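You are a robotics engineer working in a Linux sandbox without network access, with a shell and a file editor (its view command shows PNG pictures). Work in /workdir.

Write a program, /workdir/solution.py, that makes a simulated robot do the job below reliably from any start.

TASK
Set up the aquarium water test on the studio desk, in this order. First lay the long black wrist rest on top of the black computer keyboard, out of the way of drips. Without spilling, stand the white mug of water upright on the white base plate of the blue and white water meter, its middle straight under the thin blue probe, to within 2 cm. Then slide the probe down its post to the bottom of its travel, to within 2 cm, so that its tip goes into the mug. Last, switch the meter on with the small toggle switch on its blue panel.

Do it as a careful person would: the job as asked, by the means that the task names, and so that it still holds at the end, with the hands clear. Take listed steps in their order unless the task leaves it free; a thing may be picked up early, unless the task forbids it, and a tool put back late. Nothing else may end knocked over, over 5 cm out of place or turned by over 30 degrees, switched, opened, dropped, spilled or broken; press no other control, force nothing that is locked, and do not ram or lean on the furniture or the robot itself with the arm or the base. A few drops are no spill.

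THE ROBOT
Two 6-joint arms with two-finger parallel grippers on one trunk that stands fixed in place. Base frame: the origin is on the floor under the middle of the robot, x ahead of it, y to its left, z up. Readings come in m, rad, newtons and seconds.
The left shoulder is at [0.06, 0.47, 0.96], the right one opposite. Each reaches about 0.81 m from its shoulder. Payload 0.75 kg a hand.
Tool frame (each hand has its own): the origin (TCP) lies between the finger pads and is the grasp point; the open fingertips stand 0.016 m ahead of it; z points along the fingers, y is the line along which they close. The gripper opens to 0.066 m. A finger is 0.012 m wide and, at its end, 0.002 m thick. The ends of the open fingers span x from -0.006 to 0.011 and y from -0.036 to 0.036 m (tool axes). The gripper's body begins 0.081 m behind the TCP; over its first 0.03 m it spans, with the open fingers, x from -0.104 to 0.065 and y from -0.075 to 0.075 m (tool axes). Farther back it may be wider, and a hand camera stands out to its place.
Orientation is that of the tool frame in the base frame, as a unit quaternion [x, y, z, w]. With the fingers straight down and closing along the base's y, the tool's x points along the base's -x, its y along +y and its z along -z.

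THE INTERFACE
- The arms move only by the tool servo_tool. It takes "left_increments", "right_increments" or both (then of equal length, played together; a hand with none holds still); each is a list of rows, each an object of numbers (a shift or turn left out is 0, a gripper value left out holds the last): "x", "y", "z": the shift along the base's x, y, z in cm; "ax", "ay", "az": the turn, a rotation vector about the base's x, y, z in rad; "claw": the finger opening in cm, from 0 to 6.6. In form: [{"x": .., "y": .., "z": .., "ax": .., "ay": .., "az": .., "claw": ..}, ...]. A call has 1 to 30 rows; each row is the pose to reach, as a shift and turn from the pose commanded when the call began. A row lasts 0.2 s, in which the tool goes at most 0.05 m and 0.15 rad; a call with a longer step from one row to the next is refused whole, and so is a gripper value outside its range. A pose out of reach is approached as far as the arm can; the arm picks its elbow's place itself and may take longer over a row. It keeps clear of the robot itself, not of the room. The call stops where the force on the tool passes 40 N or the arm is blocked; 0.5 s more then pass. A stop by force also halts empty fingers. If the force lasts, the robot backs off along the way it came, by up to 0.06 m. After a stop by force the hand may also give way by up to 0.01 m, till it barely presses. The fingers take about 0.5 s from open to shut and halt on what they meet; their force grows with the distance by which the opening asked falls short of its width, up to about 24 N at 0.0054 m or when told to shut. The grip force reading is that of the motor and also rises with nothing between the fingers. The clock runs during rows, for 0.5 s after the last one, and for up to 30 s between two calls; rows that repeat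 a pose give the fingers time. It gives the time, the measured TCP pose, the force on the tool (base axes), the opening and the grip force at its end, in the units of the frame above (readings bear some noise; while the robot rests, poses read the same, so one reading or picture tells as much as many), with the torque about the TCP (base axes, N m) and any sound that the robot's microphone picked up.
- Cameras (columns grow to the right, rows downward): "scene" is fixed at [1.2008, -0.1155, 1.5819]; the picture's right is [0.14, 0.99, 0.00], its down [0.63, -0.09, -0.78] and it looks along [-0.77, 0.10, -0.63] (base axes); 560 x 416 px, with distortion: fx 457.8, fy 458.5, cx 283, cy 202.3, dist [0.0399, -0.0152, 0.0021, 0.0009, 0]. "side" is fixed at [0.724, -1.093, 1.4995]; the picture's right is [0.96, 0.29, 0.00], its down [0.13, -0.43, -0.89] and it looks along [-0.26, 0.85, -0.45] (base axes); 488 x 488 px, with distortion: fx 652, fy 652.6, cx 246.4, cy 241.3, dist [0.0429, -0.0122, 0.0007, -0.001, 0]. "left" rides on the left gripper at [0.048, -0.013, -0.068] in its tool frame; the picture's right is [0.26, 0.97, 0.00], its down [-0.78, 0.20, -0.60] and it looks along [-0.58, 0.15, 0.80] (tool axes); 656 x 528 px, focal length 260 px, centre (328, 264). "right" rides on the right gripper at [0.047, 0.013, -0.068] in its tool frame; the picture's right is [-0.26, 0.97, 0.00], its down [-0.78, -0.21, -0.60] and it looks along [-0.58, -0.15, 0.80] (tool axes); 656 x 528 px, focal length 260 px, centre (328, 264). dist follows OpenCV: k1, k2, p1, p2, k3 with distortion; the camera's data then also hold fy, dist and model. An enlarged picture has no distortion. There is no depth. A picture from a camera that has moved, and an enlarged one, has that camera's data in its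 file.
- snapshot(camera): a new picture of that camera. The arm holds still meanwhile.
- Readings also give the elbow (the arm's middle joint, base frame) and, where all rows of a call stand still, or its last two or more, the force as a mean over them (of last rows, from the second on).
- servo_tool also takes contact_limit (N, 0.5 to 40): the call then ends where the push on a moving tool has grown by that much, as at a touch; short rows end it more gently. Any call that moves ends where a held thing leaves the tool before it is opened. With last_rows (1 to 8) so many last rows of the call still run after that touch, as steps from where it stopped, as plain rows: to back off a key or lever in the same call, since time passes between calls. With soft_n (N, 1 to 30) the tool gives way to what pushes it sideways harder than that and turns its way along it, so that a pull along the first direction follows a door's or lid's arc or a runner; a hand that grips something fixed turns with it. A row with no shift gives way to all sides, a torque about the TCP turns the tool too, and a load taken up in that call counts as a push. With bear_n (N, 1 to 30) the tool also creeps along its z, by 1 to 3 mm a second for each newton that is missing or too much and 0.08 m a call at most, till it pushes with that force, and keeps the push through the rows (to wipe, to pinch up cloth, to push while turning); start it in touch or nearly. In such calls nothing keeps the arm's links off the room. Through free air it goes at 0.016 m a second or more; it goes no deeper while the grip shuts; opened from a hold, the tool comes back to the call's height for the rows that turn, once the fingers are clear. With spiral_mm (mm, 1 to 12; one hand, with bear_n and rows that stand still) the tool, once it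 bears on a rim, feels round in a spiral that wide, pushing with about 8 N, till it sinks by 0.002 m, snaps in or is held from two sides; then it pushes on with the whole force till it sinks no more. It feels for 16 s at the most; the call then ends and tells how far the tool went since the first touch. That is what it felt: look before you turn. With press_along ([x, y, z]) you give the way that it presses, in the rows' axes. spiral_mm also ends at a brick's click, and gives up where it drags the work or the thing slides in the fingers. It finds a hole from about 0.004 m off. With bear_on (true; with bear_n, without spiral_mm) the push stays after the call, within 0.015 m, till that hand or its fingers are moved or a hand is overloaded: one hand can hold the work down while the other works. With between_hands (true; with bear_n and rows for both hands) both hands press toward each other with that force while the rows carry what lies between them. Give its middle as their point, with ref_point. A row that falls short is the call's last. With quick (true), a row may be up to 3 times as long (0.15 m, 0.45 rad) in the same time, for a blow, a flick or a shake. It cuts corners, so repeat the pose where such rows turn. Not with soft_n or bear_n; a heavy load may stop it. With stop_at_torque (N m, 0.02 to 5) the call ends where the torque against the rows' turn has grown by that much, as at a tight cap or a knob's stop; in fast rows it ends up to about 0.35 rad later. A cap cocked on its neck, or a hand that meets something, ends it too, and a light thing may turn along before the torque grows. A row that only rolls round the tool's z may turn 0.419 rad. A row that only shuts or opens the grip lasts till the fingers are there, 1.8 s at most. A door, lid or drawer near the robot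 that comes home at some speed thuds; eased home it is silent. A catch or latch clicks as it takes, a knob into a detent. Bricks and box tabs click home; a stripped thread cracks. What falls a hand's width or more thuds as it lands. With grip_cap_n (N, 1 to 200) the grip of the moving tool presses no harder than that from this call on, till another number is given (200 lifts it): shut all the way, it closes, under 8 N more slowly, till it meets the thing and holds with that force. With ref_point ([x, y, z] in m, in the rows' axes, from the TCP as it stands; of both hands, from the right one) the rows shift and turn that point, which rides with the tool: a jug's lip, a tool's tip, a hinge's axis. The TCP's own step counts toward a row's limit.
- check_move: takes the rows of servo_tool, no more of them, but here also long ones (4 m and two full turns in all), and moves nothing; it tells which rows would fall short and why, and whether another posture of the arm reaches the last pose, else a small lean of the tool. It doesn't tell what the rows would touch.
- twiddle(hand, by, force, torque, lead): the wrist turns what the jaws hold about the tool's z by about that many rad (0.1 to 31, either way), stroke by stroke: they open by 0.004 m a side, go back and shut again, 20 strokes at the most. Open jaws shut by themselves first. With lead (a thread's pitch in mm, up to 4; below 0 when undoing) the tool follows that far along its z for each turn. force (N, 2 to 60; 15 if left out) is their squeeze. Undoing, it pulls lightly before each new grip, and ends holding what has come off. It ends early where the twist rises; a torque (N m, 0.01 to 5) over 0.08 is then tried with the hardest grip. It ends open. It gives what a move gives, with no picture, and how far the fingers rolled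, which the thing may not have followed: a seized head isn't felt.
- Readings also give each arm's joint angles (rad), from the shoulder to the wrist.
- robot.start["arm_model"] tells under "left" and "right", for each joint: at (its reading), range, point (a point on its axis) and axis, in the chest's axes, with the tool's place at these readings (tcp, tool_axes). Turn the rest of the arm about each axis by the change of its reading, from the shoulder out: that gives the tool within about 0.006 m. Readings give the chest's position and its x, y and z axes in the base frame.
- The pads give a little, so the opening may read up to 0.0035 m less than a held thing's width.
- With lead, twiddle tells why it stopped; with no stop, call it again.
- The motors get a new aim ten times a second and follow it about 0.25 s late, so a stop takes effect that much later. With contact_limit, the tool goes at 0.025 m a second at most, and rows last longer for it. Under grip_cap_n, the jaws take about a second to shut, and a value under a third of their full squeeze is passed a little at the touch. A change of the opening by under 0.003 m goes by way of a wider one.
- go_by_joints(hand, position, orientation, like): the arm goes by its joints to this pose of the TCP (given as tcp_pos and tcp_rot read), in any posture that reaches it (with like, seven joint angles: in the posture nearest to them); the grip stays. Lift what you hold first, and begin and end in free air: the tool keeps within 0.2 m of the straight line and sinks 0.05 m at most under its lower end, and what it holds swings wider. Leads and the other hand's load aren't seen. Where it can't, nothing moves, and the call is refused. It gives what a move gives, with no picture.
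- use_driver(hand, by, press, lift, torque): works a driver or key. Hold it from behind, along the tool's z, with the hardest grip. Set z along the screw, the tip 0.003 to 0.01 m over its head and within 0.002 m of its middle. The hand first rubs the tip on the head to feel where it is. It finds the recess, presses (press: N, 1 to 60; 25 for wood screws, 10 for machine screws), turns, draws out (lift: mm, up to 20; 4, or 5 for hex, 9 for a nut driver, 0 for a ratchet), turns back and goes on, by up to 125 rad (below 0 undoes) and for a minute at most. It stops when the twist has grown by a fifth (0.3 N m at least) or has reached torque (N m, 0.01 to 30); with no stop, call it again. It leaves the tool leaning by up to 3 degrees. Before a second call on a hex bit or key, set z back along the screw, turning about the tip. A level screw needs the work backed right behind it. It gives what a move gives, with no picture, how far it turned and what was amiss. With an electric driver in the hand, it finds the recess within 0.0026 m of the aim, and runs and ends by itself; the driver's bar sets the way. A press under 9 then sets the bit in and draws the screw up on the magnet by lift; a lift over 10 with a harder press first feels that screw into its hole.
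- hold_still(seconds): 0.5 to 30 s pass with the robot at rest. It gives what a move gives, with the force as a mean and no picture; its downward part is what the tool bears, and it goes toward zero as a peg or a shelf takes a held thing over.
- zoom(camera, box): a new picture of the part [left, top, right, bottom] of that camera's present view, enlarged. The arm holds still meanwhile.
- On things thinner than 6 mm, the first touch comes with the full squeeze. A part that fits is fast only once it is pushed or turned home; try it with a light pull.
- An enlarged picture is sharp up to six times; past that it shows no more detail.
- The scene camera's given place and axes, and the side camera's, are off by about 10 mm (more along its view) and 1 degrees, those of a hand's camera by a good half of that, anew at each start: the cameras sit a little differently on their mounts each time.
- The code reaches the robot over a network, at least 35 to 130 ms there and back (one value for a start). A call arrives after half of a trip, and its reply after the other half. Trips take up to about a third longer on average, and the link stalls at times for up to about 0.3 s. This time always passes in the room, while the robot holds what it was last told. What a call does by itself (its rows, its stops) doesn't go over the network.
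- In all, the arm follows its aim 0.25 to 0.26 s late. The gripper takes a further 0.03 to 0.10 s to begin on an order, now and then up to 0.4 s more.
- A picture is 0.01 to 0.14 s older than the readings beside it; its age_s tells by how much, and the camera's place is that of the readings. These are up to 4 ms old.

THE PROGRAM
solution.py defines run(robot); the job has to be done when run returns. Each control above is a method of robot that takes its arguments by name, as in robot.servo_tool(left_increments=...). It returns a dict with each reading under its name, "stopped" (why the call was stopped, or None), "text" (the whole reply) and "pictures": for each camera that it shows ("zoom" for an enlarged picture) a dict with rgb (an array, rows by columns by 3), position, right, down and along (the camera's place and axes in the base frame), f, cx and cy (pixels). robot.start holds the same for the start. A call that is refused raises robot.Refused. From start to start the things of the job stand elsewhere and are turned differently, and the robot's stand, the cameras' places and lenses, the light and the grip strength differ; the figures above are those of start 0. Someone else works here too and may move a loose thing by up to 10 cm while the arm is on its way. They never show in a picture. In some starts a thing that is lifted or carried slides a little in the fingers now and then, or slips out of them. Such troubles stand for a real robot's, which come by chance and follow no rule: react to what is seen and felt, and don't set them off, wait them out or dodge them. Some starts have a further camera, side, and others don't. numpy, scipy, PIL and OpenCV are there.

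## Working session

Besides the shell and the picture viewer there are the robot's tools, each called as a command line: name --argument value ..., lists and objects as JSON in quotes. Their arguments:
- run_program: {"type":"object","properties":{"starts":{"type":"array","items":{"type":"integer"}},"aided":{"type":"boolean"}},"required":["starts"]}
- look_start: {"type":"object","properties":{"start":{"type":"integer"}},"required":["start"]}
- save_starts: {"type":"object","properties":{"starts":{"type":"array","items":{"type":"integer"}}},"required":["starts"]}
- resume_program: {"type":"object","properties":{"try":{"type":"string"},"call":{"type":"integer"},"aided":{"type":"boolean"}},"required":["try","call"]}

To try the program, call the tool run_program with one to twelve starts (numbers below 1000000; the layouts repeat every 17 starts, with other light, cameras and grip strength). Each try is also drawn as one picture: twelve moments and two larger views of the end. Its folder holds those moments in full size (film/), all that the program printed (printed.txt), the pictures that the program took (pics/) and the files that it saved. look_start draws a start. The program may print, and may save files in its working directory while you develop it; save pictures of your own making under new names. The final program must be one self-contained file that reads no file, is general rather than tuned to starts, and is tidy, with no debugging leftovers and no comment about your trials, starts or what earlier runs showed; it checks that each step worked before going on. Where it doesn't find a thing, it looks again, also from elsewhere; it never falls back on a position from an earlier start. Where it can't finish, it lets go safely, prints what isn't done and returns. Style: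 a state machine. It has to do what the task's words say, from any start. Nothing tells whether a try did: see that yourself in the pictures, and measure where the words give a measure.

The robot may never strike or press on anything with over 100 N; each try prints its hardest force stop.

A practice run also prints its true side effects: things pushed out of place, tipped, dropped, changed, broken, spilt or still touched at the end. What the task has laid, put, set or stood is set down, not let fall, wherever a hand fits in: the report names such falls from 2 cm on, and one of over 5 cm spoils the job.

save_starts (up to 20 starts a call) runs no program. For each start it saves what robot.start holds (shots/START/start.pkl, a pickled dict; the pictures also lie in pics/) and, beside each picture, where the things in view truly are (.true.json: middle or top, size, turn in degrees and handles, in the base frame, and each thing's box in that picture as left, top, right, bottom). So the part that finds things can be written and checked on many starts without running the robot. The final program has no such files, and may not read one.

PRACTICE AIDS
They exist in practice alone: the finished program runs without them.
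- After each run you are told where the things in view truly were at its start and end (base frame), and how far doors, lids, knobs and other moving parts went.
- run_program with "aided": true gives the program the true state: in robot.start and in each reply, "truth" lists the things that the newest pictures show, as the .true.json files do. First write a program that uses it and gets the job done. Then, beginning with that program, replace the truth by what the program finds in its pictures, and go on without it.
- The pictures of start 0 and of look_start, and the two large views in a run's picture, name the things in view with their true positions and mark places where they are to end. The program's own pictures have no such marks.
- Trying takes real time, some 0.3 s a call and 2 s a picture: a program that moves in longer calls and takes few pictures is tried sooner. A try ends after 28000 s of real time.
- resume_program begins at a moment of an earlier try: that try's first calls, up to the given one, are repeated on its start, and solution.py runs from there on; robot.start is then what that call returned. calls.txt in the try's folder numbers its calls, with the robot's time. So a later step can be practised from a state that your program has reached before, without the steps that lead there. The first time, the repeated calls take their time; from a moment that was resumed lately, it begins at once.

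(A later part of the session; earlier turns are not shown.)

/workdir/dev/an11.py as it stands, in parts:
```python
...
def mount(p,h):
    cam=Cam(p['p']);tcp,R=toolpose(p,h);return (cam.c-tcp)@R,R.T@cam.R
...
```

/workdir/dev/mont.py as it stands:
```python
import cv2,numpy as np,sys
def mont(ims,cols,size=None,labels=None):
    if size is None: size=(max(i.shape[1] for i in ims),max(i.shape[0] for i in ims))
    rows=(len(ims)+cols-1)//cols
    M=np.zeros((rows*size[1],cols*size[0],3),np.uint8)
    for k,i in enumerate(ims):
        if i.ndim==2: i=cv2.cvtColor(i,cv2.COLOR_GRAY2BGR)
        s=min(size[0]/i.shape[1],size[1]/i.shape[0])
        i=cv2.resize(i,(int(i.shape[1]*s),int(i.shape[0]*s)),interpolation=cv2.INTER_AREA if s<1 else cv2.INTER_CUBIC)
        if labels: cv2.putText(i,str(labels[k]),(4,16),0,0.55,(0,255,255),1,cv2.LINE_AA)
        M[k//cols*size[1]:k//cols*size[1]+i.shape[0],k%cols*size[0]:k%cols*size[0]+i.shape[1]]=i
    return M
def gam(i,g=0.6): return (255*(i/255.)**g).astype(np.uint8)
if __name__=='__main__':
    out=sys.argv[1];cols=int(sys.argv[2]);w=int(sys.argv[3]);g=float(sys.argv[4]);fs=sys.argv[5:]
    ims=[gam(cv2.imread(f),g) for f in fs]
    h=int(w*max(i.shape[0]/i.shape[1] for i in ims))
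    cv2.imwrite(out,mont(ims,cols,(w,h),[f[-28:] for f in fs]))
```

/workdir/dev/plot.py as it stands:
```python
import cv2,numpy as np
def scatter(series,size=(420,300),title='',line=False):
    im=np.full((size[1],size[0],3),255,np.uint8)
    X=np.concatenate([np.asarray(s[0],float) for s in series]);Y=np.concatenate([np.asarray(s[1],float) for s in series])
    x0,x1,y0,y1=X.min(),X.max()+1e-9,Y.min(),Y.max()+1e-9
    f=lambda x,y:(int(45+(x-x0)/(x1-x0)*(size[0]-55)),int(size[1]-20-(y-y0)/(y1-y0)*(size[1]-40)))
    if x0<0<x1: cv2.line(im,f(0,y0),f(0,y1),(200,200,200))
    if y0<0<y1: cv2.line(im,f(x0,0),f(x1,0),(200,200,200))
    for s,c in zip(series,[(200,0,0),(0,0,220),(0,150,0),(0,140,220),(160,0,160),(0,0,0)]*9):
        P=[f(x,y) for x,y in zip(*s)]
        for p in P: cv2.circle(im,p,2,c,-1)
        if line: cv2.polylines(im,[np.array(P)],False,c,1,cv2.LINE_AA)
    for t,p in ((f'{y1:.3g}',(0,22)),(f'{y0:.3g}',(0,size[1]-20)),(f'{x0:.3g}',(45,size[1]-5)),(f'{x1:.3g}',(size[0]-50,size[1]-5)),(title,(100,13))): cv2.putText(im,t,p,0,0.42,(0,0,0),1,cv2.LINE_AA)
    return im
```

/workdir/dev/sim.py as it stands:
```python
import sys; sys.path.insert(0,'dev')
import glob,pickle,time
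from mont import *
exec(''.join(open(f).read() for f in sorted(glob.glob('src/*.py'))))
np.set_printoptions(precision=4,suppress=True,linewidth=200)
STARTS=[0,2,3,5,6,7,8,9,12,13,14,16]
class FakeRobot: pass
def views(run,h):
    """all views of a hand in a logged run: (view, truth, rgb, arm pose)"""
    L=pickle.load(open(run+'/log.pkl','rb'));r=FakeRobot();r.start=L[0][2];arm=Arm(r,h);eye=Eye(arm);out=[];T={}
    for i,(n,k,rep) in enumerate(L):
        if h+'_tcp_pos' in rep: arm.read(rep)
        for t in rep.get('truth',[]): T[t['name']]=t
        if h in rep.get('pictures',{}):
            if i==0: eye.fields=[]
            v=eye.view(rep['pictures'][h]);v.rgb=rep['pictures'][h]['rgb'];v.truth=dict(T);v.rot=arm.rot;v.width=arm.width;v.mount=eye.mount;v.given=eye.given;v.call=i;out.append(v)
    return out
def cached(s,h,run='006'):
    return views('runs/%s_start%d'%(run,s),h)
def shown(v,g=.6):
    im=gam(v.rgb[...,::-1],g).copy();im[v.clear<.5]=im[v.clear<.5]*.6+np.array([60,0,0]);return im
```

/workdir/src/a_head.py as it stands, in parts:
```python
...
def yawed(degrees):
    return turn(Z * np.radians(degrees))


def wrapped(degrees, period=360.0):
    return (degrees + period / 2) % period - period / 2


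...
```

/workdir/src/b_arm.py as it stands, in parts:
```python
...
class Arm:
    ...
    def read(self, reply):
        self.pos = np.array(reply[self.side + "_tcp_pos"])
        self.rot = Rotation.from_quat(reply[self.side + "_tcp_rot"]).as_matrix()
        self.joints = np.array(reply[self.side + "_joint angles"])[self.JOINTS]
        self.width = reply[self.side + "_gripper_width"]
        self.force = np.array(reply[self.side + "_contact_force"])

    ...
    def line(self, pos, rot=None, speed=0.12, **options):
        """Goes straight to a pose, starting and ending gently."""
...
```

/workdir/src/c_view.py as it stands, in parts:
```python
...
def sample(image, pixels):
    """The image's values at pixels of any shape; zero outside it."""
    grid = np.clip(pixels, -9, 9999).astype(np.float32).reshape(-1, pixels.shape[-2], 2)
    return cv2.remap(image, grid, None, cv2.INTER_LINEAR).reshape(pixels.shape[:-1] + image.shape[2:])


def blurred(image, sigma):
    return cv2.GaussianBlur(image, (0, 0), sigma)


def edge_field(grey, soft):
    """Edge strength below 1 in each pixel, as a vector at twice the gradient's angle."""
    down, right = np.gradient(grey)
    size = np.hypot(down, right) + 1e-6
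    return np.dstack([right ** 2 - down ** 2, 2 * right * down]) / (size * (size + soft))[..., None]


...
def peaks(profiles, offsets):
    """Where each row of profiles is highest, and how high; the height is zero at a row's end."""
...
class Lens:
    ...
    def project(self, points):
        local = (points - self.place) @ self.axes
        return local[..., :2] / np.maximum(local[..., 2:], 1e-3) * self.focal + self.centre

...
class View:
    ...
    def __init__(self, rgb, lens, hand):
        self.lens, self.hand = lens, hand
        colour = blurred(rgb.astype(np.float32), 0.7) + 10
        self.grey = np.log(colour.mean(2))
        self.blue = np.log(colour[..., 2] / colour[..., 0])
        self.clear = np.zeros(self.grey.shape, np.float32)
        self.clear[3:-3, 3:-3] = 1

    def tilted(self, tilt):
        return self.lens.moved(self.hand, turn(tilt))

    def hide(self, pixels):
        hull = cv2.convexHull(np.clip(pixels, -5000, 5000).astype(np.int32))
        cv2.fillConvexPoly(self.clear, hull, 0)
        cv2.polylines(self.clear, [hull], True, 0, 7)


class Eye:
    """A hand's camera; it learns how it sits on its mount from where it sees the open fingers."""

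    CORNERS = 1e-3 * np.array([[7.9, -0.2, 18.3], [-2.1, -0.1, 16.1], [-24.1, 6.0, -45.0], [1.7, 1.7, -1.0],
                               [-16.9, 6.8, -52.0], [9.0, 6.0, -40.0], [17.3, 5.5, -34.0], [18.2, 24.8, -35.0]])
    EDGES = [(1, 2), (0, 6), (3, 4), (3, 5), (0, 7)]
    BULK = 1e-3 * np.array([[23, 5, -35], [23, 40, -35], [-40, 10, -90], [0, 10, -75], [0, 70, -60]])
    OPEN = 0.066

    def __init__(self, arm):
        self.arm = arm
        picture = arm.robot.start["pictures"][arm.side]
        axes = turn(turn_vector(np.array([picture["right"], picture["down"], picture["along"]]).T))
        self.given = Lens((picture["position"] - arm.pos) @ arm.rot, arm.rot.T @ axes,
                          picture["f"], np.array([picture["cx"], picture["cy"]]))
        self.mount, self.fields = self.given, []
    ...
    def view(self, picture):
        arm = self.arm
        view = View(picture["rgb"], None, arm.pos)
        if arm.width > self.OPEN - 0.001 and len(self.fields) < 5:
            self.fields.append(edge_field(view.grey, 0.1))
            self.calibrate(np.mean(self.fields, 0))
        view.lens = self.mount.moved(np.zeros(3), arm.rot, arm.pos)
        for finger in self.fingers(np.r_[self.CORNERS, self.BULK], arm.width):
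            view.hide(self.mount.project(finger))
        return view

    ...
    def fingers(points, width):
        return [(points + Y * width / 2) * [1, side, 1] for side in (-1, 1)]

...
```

View /workdir/dev/m1.png

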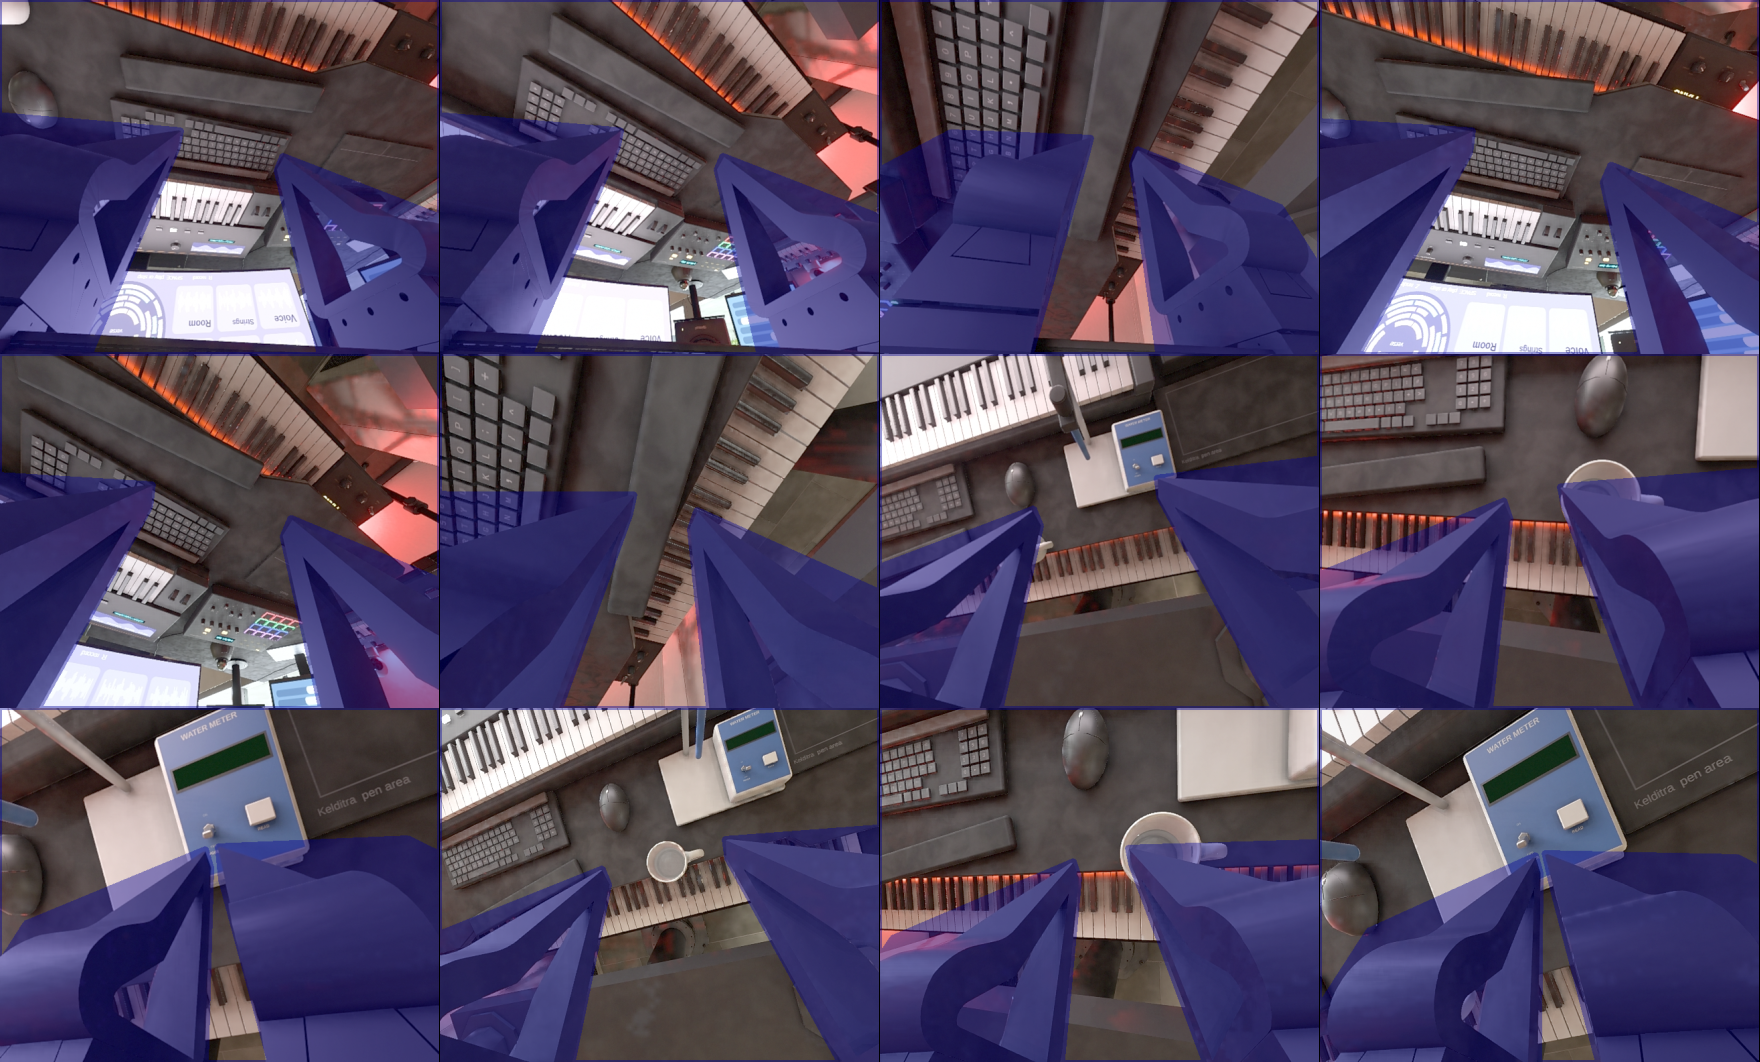

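```bash
cd /workdir; cat > dev/an16.py <<'E'
from sim import *
v=cached(8,'left')[-1];m=v.mount
for U,s in(([(450,176),(410,185),(310,150),(230,180),(150,260),(120,400),(120,440),(310,750),(210,930)],-1),([(1380,385),(1420,402),(1540,412),(1650,470),(1688,560),(1680,620),(1648,665),(1265,835),(1300,930)],1)):
    u=(np.array(U)+.5)/2.6-.5+[0,170];d=np.c_[(u-m.centre)/260,np.ones(len(u))]@m.axes.T
    print(((m.place+d*((s*.0395-m.place[1])/d[:,1:2]))*1e3).round(0)[:,[0,2]].tolist())
E
python3 dev/an16.py
```

```text
[[16.0, -32.0], [19.0, -37.0], [26.0, -45.0], [27.0, -50.0], [26.0, -55.0], [22.0, -58.0], [20.0, -59.0], [-16.0, -58.0], [-16.0, -67.0]]
[[17.0, -35.0], [19.0, -38.0], [25.0, -44.0], [27.0, -50.0], [25.0, -55.0], [22.0, -57.0], [19.0, -58.0], [-18.0, -58.0], [-18.0, -64.0]]
```

```bash
cd /workdir; python3 - <<'E'
s=open('src/c_view.py').read()
s=s.replace('''    BULK = 1e-3 * np.array([[23, 5, -35], [23, 40, -35], [-40, 10, -90], [0, 10, -75], [0, 70, -60]])
''','''    ROOT = 1e-3 * np.array([[x, y, z] for y in (6, 45) for x, z in ((20, -39), (27, -45), (20, -60), (-20, -85))])
''')
s=s.replace('''        for finger in self.fingers(np.r_[self.CORNERS, self.BULK], arm.width):
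            view.hide(self.mount.project(finger))
''','''        for part in self.fingers(self.CORNERS, arm.width) + self.fingers(self.ROOT, arm.width):
            view.hide(self.mount.project(part))
''')
s+='''

class Plan:
    """A view laid flat on a level plane, in turned axes, to score every place of a thing at once."""

    def __init__(self, view, centre, yaw, half, step):
        self.step = step
        ticks = np.arange(-half, half + step / 2, step)
        self.points = centre + np.stack(np.meshgrid(ticks, ticks, [0.0], indexing="ij"), -1)[:, :, 0] @ yawed(yaw).T
        self.pixels = view.lens.project(self.points)
        self.clear = cv2.erode((sample(view.clear, self.pixels) > 0.99).astype(np.float32), np.ones((3, 3)))

    def edges(self, grey, soft):
        """How strongly edges run along x (above 0) or along y (below 0), and how strong any edge is."""
        field = edge_field(sample(grey, self.pixels), soft)
        return field[..., 0], np.hypot(field[..., 0], field[..., 1])

    def mean(self, image, xs, ys, unseen=0.0):
        """For every place, the image's mean over a box beside it; what is hidden leans to unseen."""
        size = [int(round((high - low) / self.step)) // 2 * 2 + 1 for low, high in (ys, xs)]
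        shift = np.float32([[1, 0, -np.mean(ys) / self.step], [0, 1, -np.mean(xs) / self.step]])
        both = np.dstack([image * self.clear, self.clear]).astype(np.float32)
        both = cv2.warpAffine(cv2.blur(both, size, borderType=cv2.BORDER_CONSTANT), shift, image.shape[::-1])
        return (both[..., 0] + 0.15 * unseen) / (both[..., 1] + 0.15)

    def spread(self, image, x, y):
        """The highest value within x and y of every place."""
        return cv2.dilate(image, np.ones([2 * int(round(reach / self.step)) + 1 for reach in (x, y)]))


class Sighting:
    """Where a thing stands by the hand's readings, and the tilt of the hand that the picture showed."""

    def __init__(self, origin, yaw, tilt=(0.0, 0.0, 0.0), score=0.0, count=0):
        self.origin, self.yaw, self.tilt = np.array(origin, float), yaw, np.array(tilt, float)
        self.score, self.count = score, count

    def at(self, local):
        return self.origin + np.asarray(local) @ yawed(self.yaw).T

    def local(self, points):
        return (points - self.origin) @ yawed(self.yaw)


def scan(view, thing, centre, radius, yaws):
    """The best place and yaw for a thing whose origin lies within a radius of the centre."""
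    above = centre + Z * thing.FACE
    blur = 0.4 * thing.STEP * view.lens.focal / np.linalg.norm(above - view.lens.place)
    grey, blue = blurred(view.grey, blur), blurred(view.blue, blur)
    best = Sighting(centre, yaws[0], score=-np.inf)
    for yaw in yaws:
        plan = Plan(view, above, yaw, radius + thing.EXTENT, thing.STEP)
        score = np.where(np.linalg.norm(plan.points - above, axis=2) < radius, thing.score(plan, grey, blue), -9)
        index = np.unravel_index(score.argmax(), score.shape)
        if score[index] > best.score:
            best = Sighting(plan.points[index] - Z * thing.FACE, yaw, score=score[index])
    return best


def stroke(start, end, count, kind):
    """Points of a straight edge; its kind says what there is more of on its left."""
    points = np.linspace(start, end, count + 2)[1:-1]
    return points, np.tile(np.subtract(end, start), (count, 1)), np.full(count, kind)


def frame(xs, ys, z, count, kind):
    corners = [(xs[0], ys[0], z), (xs[1], ys[0], z), (xs[1], ys[1], z), (xs[0], ys[1], z)]
    return [stroke(corners[k - 1], corners[k], count, kind) for k in range(4)]


LIGHT, DARK, BLUE, ANY = range(4)


def fit(view, thing, guess, reaches=(9, 6, 4, 3), tilt_spread=0.05, height_spread=0.01):
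    """Refines a sighting on the thing's edges; its score is the share of them that were found."""
    start = np.r_[guess.origin, np.radians(guess.yaw), guess.tilt[:2]]
    spread = np.array([0.04, 0.04, height_spread, 0.2, tilt_spread, tilt_spread])

    def placed(state):
        return Sighting(state[:3], np.degrees(state[3]), np.r_[state[4:], 0.0])

    state = start
    for reach in reaches:
        seen = placed(state)
        lens = view.tilted(seen.tilt)
        points, tangents, kinds = map(np.concatenate, zip(*thing.outline(seen.local(lens.place))))
        pixels = lens.project(seen.at(points))
        normals = lens.normals(seen.at(points), tangents @ yawed(seen.yaw).T)
        offsets = np.arange(-reach - 1, reach + 1.1, 0.5)
        across = pixels[:, None] + normals[:, None] * offsets[:, None]
        clear = sample(view.clear, across).min(1) > 0.99
        band = across + np.array([-1.5, 0, 1.5])[:, None, None, None] * (normals[:, None, ::-1] * [1, -1])
        grey, blue = (np.gradient(sample(image, band).mean(0), 0.5, axis=1) for image in (view.grey, view.blue))
        found, strength = peaks(np.choose(kinds[:, None], [grey, -grey, blue, np.abs(grey)]), offsets)
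        weight = clear * np.clip(strength / 0.02 - 0.5, 0, 1)

        def gaps(state):
            seen = placed(state)
            return ((view.tilted(seen.tilt).project(seen.at(points)) - pixels) * normals).sum(1) - found

        def misses(state):
            scale = max(0.6, reach / 5)
            off = gaps(state) / scale
            return np.r_[weight * np.sign(off) * np.sqrt(np.log1p(off ** 2)), (state - start) / spread]

        state = least_squares(misses, state, x_scale=spread, max_nfev=20).x
    seen = placed(state)
    seen.count = int(np.sum((weight > 0.3) & (np.abs(gaps(state)) < 1.2)))
    seen.score = seen.count / max(1, clear.sum())
    return seen
'''
open('src/c_view.py','w').write(s)
E
cat > src/d_things.py <<'E'


# ---------------------------------------------------------------- things

DESK = 0.79


class WristRest:
    """Its origin is the middle of its underside, with x along it."""

    HALF_LENGTH, HALF_WIDTH, HEIGHT = 0.21, 0.03, 0.016
    FACE, EXTENT, STEP = 0.013, 0.23, 0.003

    @staticmethod
    def score(plan, grey, blue):
        along, rough = plan.edges(grey, 0.04)
        long, short = plan.spread(along, 0, 0.003), plan.spread(-along, 0.003, 0)
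        sides = [plan.mean(long, xs, (y, y), 0.2) for y in (-0.029, 0.029) for xs in ((-0.19, 0), (0, 0.19))]
        ends = [plan.spread(plan.mean(short, (x, x), (-0.021, 0.021), 0.2), 0.012, 0) for x in (-0.209, 0.209)]
        outline = np.prod(np.maximum(sides + ends, 0.02), 0) ** (1 / 6)
        return outline - plan.mean(rough, (-0.19, 0.19), (-0.018, 0.018), 0.3)

    @staticmethod
    def outline(eye):
        return [stroke((-0.205, -0.029, 0.012), (0.205, -0.029, 0.012), 50, LIGHT),
                stroke((0.205, 0.029, 0.012), (-0.205, 0.029, 0.012), 50, LIGHT),
                stroke((0.209, -0.026, 0.013), (0.209, 0.026, 0.013), 10, ANY),
                stroke((-0.209, 0.026, 0.013), (-0.209, -0.026, 0.013), 10, ANY)]


class Keyboard:
    """Its origin is the middle of its underside, with x along it."""

    FACE, EXTENT, STEP = 0.015, 0.25, 0.003

    @staticmethod
    def score(plan, grey, blue):
        along, rough = plan.edges(grey, 0.06)
        long, short = plan.spread(along, 0, 0.003), plan.spread(-along, 0.003, 0)
        keys = [plan.mean(image, xs, (-0.036, 0.036), 0.2) for image in (long, short) for xs in ((-0.2, 0), (0, 0.2))]
        sides = [plan.spread(plan.mean(long, (-0.2, 0.2), (y, y), 0.2), 0, 0.003) for y in (-0.073, 0.073)]
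        ends = [plan.spread(plan.mean(short, (x, x), (-0.066, 0.066), 0.2), 0.006, 0) for x in (-0.216, 0.216)]
        beyond = sum(plan.mean(rough, xs, (-0.05, 0.05), 0.2) for xs in ((-0.25, -0.235), (0.235, 0.25)))
        return np.prod(np.maximum(keys + sides + ends, 0.02), 0) ** (1 / 8) - 0.3 * beyond
E
cat > dev/an17.py <<'E'
from sim import *
ims=[]
def draw(im,v,seen,pts,col):
    cv2.polylines(im,[v.tilted(seen.tilt).project(seen.at(pts)).round().astype(np.int32)],True,col,1,cv2.LINE_AA)
box=lambda a,b,z:np.array([[-a,-b,z],[a,-b,z],[a,b,z],[-a,b,z]])
for s in STARTS:
    V=cached(s,'left');o=''
    for i in (1,2,4):
        v=V[i];im=shown(v);t=time.time()
        for name,thing,b in(('wrist rest',WristRest,box(.21,.03,.013)),('computer keyboard',Keyboard,box(.2175,.075,.015))):
            r=scan(v,thing,np.array([.5,.33,DESK]),.28,np.arange(55,126,2.));T=v.truth[name]
            o+=' %4d %4d %5.1f s%.2f |'%(*((r.origin-T['centre'])[:2]*1e3),wrapped(r.yaw-T['yaw'],180),r.score);draw(im,v,r,b,(0,255,0))
        o+='|'
        if i==1: ims.append(im[:330])
    print('%2d'%s,o,round(time.time()-t,1))
cv2.imwrite('dev/m1.png',mont(ims,3,(590,297)))
E
python3 dev/an17.py
```

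```text
 0    -8    7   4.0 s0.37 |  -10   30   6.0 s0.27 ||   -5    4   4.0 s0.36 |   -5   21   4.0 s0.26 ||   -8    4   4.0 s0.29 |  -12   29   4.0 s0.24 || 1.4
 2   -14    0  -1.0 s0.24 |  -18  -13   0.0 s0.27 ||  267   65   3.0 s0.05 |  -13   -9   0.0 s0.31 ||  -14    2  -1.0 s0.11 |  -16   -7   0.0 s0.27 || 1.5
 3   -19  -22   1.0 s0.37 |  -27  -15   4.0 s0.27 ||  -14  -10   3.0 s0.36 |  -17  -16   2.0 s0.27 ||  -19  -13   3.0 s0.38 |  -31  -16   0.0 s0.25 || 1.5
 5     2   16   0.0 s0.37 |  -19   12   0.0 s0.30 ||    0   15   0.0 s0.10 |    2    7   0.0 s0.27 ||    0   15   0.0 s0.37 |    0   10  -2.0 s0.28 || 1.5
 6    -6   32   0.0 s0.37 |   -4   21  -2.0 s0.30 ||  368  -80  -8.0 s0.10 |   -1   21  -2.0 s0.31 ||   -6   32   0.0 s0.34 |   -4   21  -2.0 s0.30 || 1.4
 7    -6   24   0.0 s0.36 |   -8   22   0.0 s0.30 ||   -3   16   2.0 s0.34 |   -5   19   0.0 s0.29 ||   -4   12   0.0 s0.36 |   -9   20  -2.0 s0.31 || 1.4
 8   -11   -2   2.0 s0.45 |  -21   13   0.0 s0.29 ||   -5   -5   2.0 s0.43 |  -11    9   4.0 s0.27 ||  -12   12   2.0 s0.42 |  -24   10   0.0 s0.26 || 1.4
 9     2  -13   2.0 s0.47 |    2    4   0.0 s0.29 ||    2  -16   2.0 s0.45 |    2   -1   2.0 s0.29 ||    2  -13   2.0 s0.48 |    0   -1   0.0 s0.27 || 1.6
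12    -1    0  -4.0 s0.38 |   -6    0  -4.0 s0.29 ||    0   11  -4.0 s0.38 |   -6    2  -4.0 s0.30 ||    0   -3  -4.0 s0.34 |   -9   -1  -6.0 s0.27 || 1.6
13     8  -16  -1.0 s0.38 |    5  -24  -2.0 s0.28 ||    5  -16  -1.0 s0.11 |    7  -21   2.0 s0.28 ||    5  -19  -1.0 s0.25 |    7  -24   2.0 s0.30 || 1.6
14     5   30   1.0 s0.42 |    3   29   1.0 s0.29 ||    5   24   1.0 s0.14 |    2   27  -1.0 s0.29 ||    5   30   1.0 s0.27 |    2   27  -1.0 s0.32 || 1.8
16     2   21  -2.0 s0.36 |  -13    2  -4.0 s0.28 ||    4   27  -2.0 s0.18 |   -9    8  -4.0 s0.27 ||    2   21  -2.0 s0.22 |   -9    8  -4.0 s0.26 || 2.0
```

View /workdir/dev/m1.png

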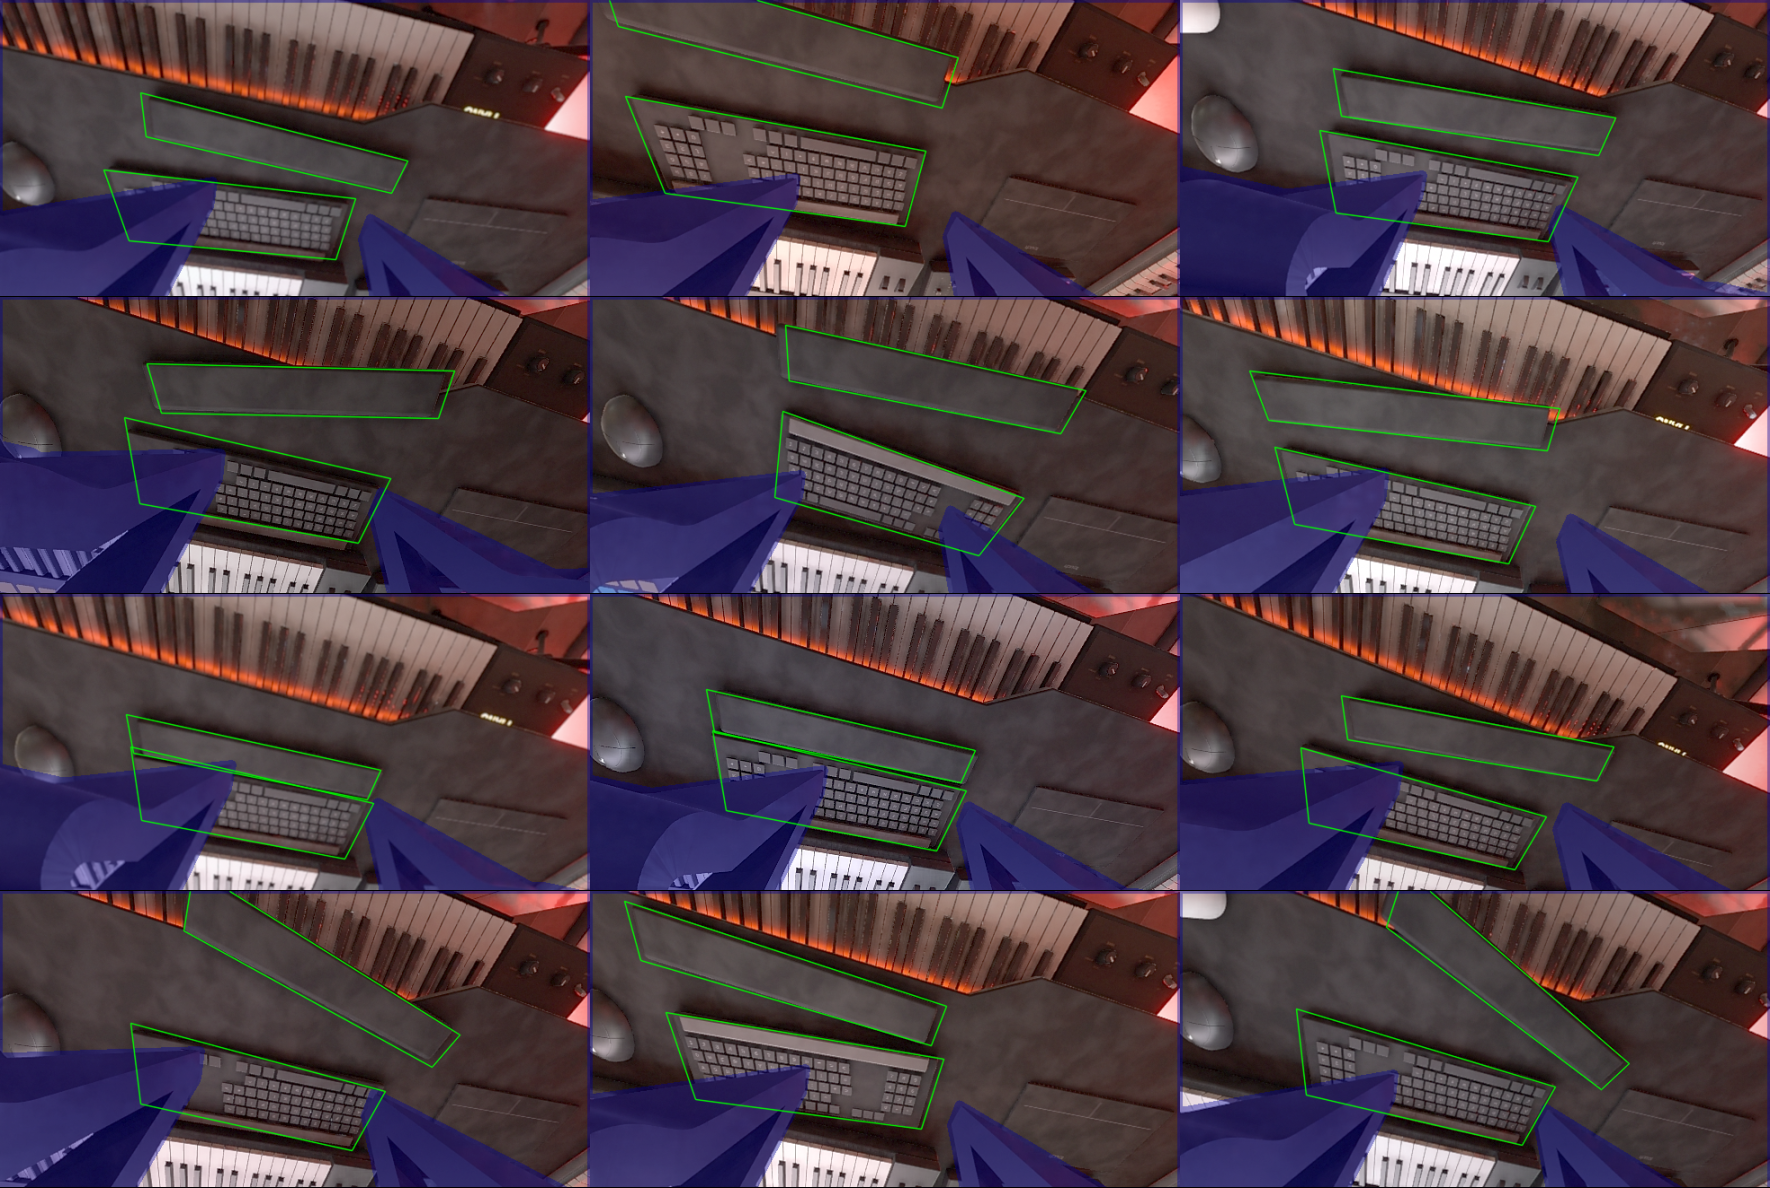

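```bash
cd /workdir; cat >> dev/sim.py <<'E'
def draw(im,v,seen,thing,col=(0,255,0),k=1):
    lens=v.tilted(seen.tilt);P=np.concatenate([e[0] for e in thing.outline(seen.local(lens.place))])
    for u in lens.project(seen.at(P)):
        if np.abs(u).max()<2000: cv2.circle(im,tuple(((u+.5)*k-.5).round().astype(int)),1,col,-1)
E
cat > dev/an18.py <<'E'
from sim import *
from plot import *
ims=[];prof=[]
for s in STARTS:
    V=cached(s,'left');T=V[1].truth['wrist rest'];r=scan(V[1],WristRest,np.array([.5,.33,DESK]),.28,np.arange(55,126,2.));o=''
    for i in (5,6,7):
        v=V[i];t=time.time()
        if i==5: r=scan(v,WristRest,r.origin,.05,r.yaw+np.arange(-10,11,2.));o+='s%.2f'%r.score
        r=fit(v,WristRest,r,height_spread=.015)
        o+=' %5.1f %4d %5.1f y%5.1f t%5.1f %5.1f q%.2f |'%(*((r.origin-[*T['centre'][:2],DESK])*1e3),wrapped(r.yaw-T['yaw'],180),*np.degrees(r.tilt[:2]),r.score)
    lens=v.tilted(r.tilt);ys=np.arange(-.04,.0401,.0002);P=np.stack(np.meshgrid(np.linspace(-.06,-.01,40),ys,[.012],indexing='ij'),-1)[:,:,0]
    prof.append(np.exp(sample(v.grey,lens.project(r.at(P)))).mean(0))
    print('%2d'%s,o,(r.local(lens.place)*1e3).round())
im=np.full((900,1600,3),255,np.uint8)
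for x in range(-40,41,2): cv2.line(im,(800+x*20,0),(800+x*20,900),(200,200,200) if x%10 else (0,0,0))
for k,p in enumerate(prof): cv2.polylines(im,[np.c_[800+ys*2e4,120+k*65-np.clip(p/np.median(p)-1,-1,.8)*150].astype(np.int32)],False,[(255,0,0),(0,150,0),(0,0,255)][k%3],2,cv2.LINE_AA)
cv2.imwrite('dev/m1.png',im)
E
python3 dev/an18.py
```

```text
 0 s0.23   1.1   10 -10.2 y  4.2 t -0.2  -2.2 q0.96 |   1.2   12  -7.5 y  4.2 t  0.0  -2.9 q0.96 |  -0.6   14  -0.3 y  3.9 t  1.5  -2.5 q0.72 | [-55.  -6. 123.]
 2 s0.22   0.6   17 -10.2 y  0.5 t  1.4  -2.9 q1.00 |   2.3   19  -6.8 y  0.8 t  1.4  -3.8 q1.00 |   1.2   20  -5.5 y  1.0 t  1.1  -2.9 q1.00 | [-59.  -2. 129.]
 3 s0.22  -2.3   10  -7.8 y  3.7 t  3.6  -1.7 q0.98 |  -0.2   12  -5.2 y  4.2 t  3.8  -2.5 q1.00 |  -1.5   18  -0.0 y  4.3 t  5.2  -2.1 q0.80 | [-62. -12. 134.]
 5 s0.19  -0.4   11 -10.4 y -0.9 t -0.2   0.1 q0.99 |  -1.8   12  -7.0 y -1.1 t -0.1   0.5 q1.00 |  -0.7   12  -5.3 y -1.1 t  0.3  -1.3 q1.00 | [-41.  -9. 133.]
 6 s0.19   2.0   13 -12.4 y -1.5 t -1.5  -2.0 q0.99 |   3.4   12  -8.4 y -2.0 t -0.9  -4.0 q1.00 |   1.8   11  -7.0 y -2.0 t -0.7  -3.4 q0.99 | [-48.  -3. 141.]
 7 s0.20  -2.7   23  -1.7 y -0.2 t  1.6  -0.4 q0.81 |   1.1   -2   0.3 y -0.2 t -1.3  -1.4 q0.81 |   0.2   -1  -0.5 y -0.2 t -1.1  -1.0 q0.81 | [-29. -12. 111.]
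 8 s0.26   1.6   10  -8.1 y  2.7 t  1.0  -2.7 q0.99 |   0.8   11  -6.1 y  2.8 t  1.0  -2.7 q1.00 |  -0.4   15   0.2 y  2.6 t  2.5  -2.8 q0.80 | [-55. -11. 130.]
 9 s0.26  -0.1   18   0.5 y  1.1 t  3.8   0.3 q0.82 |   0.1   16   0.0 y  1.3 t  2.9   0.3 q0.80 |   0.9   -3   2.0 y  1.5 t  0.7   0.1 q0.86 | [-34. -17. 131.]
12 s0.23  -0.5   20  -0.6 y -5.1 t  2.2  -0.2 q0.85 |  -1.0   16  -0.8 y -5.1 t  1.4   0.2 q0.84 |  -0.6   15  -1.1 y -5.2 t  0.8   0.2 q0.82 | [-48. -16. 118.]
13 s0.19   5.3    9  -8.3 y  1.4 t  2.3   1.6 q0.89 |   4.0   12  -5.5 y  1.9 t  2.1   2.0 q0.87 |   2.4   -5  -3.8 y  2.4 t -0.1   1.2 q0.75 | [-25.  -6. 123.]
14 s0.27  -0.5   -7   1.8 y -0.9 t -2.6   1.1 q0.96 |  -0.5   -5  -0.0 y -1.4 t -2.4   0.7 q0.96 |  -0.9   -4  -1.1 y -1.5 t -2.3   0.7 q0.96 | [-29. -15. 129.]
16 s0.22  -6.2  -18  -4.3 y -3.1 t -3.8   0.3 q0.79 |  -3.0  -11  -3.8 y -3.3 t -2.6  -0.6 q0.79 |  -2.3   -9  -3.4 y -3.4 t -2.0  -0.7 q0.80 | [-28. -12. 132.]
```

View /workdir/dev/m1.png

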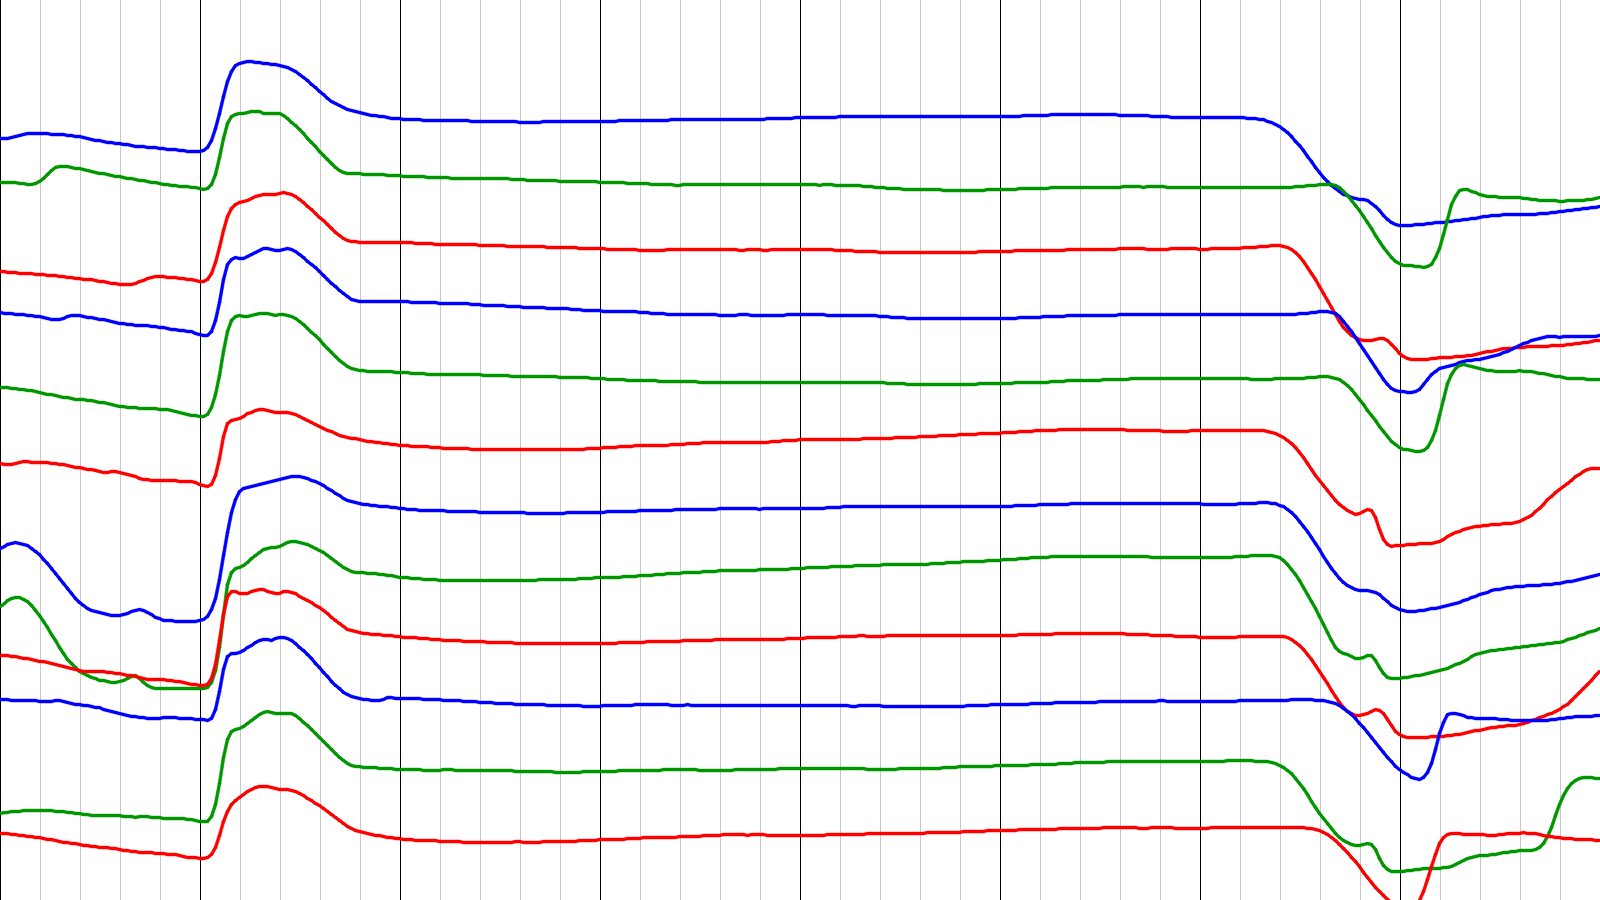

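```bash
cd /workdir; python3 - <<'E'
s=open('src/c_view.py').read()
s=s.replace('''        self.blue = np.log''','''        self.soft = blurred(colour.mean(2), 2.4)
        self.blue = np.log''')
s=s.replace("LIGHT, DARK, BLUE, ANY = range(4)","LIGHT, DARK, BLUE, SHADING, ANY = range(5)")
s=s.replace('''        grey, blue = (np.gradient(sample(image, band).mean(0), 0.5, axis=1) for image in (view.grey, view.blue))
        found, strength = peaks(np.choose(kinds[:, None], [grey, -grey, blue, np.abs(grey)]), offsets)
''','''        grey, blue, soft = (sample(image, band).mean(0) for image in (view.grey, view.blue, view.soft))
        grey, blue, soft = np.gradient([grey, blue, 2 * soft / (soft[:, -1:] + 1)], 0.5, axis=2)
        found, strength = peaks(np.choose(kinds[:, None], [grey, -grey, blue, soft, np.abs(grey)]), offsets)
''')
open('src/c_view.py','w').write(s)
s=open('src/d_things.py').read()
a=s.index("        return [stroke((-0.205");b=s.index("class Keyboard")
s=s[:a]+'''        return [stroke((-0.2, -0.0298, 0.011), (0.2, -0.0298, 0.011), 50, LIGHT),
                stroke((0.2, 0.0248, 0.016), (-0.2, 0.0248, 0.016), 50, SHADING),
                stroke((0.206, -0.024, 0.015), (0.206, 0.024, 0.015), 10, ANY),
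                stroke((-0.206, 0.024, 0.015), (-0.206, -0.024, 0.015), 10, ANY)]


'''+s[b:]
open('src/d_things.py','w').write(s)
E
python3 dev/an18.py
```

```text
 0 s0.23  -1.5   -2  -0.5 y  4.2 t -0.5  -1.7 q1.00 |  -0.9    0  -1.4 y  4.2 t -0.0  -2.5 q1.00 |  -0.5    3  -1.8 y  4.1 t  0.1  -2.7 q1.00 | [-42.  -6. 126.]
 2 s0.22  -1.3   10  -2.3 y  0.4 t  1.8  -2.6 q1.00 |   1.0   10  -1.1 y  0.7 t  1.7  -3.5 q0.99 |   0.6   10  -1.4 y  1.0 t  1.3  -3.0 q1.00 | [-50.  -3. 125.]
 3 s0.22  -2.4   -2   1.1 y  3.7 t  3.1  -1.4 q0.99 |   0.7    1   0.0 y  4.2 t  3.4  -2.6 q0.98 |   1.4    3  -0.4 y  4.5 t  3.7  -3.2 q1.00 | [-44. -11. 136.]
 5 s0.19  -1.5    8  -2.8 y -1.0 t  0.5   0.4 q0.99 |  -1.1    5  -2.1 y -1.1 t  0.1   0.2 q0.95 |  -0.7    6  -2.1 y -1.1 t  0.4  -1.0 q1.00 | [-34. -11. 129.]
 6 s0.19  -0.5    8  -4.2 y -1.6 t -0.9  -1.5 q0.99 |   1.9    4  -2.8 y -2.0 t -0.7  -3.7 q1.00 |   0.7    3  -2.5 y -2.0 t -0.6  -3.4 q1.00 | [-40.  -4. 137.]
 7 s0.20  -1.2   12  -2.1 y -0.1 t  0.1  -0.9 q0.84 |  -1.0    8  -2.7 y -0.3 t -0.6  -1.1 q0.95 |  -1.8    8  -3.2 y -0.3 t -0.6  -0.5 q0.91 | [-40. -13. 114.]
 8 s0.26   0.1   -2   1.4 y  2.7 t  0.6  -2.5 q1.00 |   0.2    0  -0.3 y  2.8 t  0.7  -2.8 q1.00 |   0.2    1  -0.9 y  2.8 t  0.8  -3.2 q0.99 | [-38. -11. 132.]
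 9 s0.26  -0.4   -3   1.0 y  1.4 t  0.6   0.3 q1.00 |   0.2    0  -0.5 y  1.5 t  0.8   0.1 q1.00 |   0.3    1  -0.6 y  1.5 t  0.8   0.0 q1.00 | [-39. -17. 133.]
12 s0.23   0.3    2  -1.5 y -4.9 t -0.4  -0.5 q1.00 |  -0.6    2  -2.1 y -5.0 t -0.5  -0.0 q1.00 |  -0.5    3  -2.5 y -5.1 t -0.5   0.1 q1.00 | [-35. -17. 120.]
13 s0.19   2.5    1  -0.7 y  1.4 t  2.2   1.5 q0.93 |   1.8    3  -1.1 y  1.9 t  2.0   1.7 q0.96 |   2.5    3  -1.3 y  2.0 t  1.7   1.0 q0.90 | [-36.  -8. 120.]
14 s0.27  -0.8   -6  -1.0 y -0.8 t -3.1   1.1 q0.99 |  -0.8   -3  -2.2 y -1.3 t -2.5   0.7 q0.99 |  -1.0    0  -3.5 y -1.5 t -2.3   0.7 q0.99 | [-33. -15. 132.]
16 s0.22  -3.0   -5  -1.5 y -3.3 t -1.3  -0.4 q0.94 |  -0.2    0  -1.9 y -3.6 t -0.6  -1.1 q0.99 |   1.1    2  -2.4 y -3.6 t -0.2  -1.3 q0.98 | [-42. -13. 130.]
```

```bash
cd /workdir; cat > dev/an19.py <<'E'
from sim import *
ims=[]
for s in STARTS[:10]:
    V=cached(s,'right');T=V[1].truth['mug'];c=np.array([*T['centre'][:2],.885])+[0,.019,0]
    for i in (1,2,3,5):
        v=V[i];p=Plan(v,c,180,.085,.0008);ims.append(gam(sample(v.rgb,p.pixels)[...,::-1],.9))
cv2.imwrite('dev/m1.png',mont(ims,8))
E
python3 dev/an19.py
```

```text
(no output)
```

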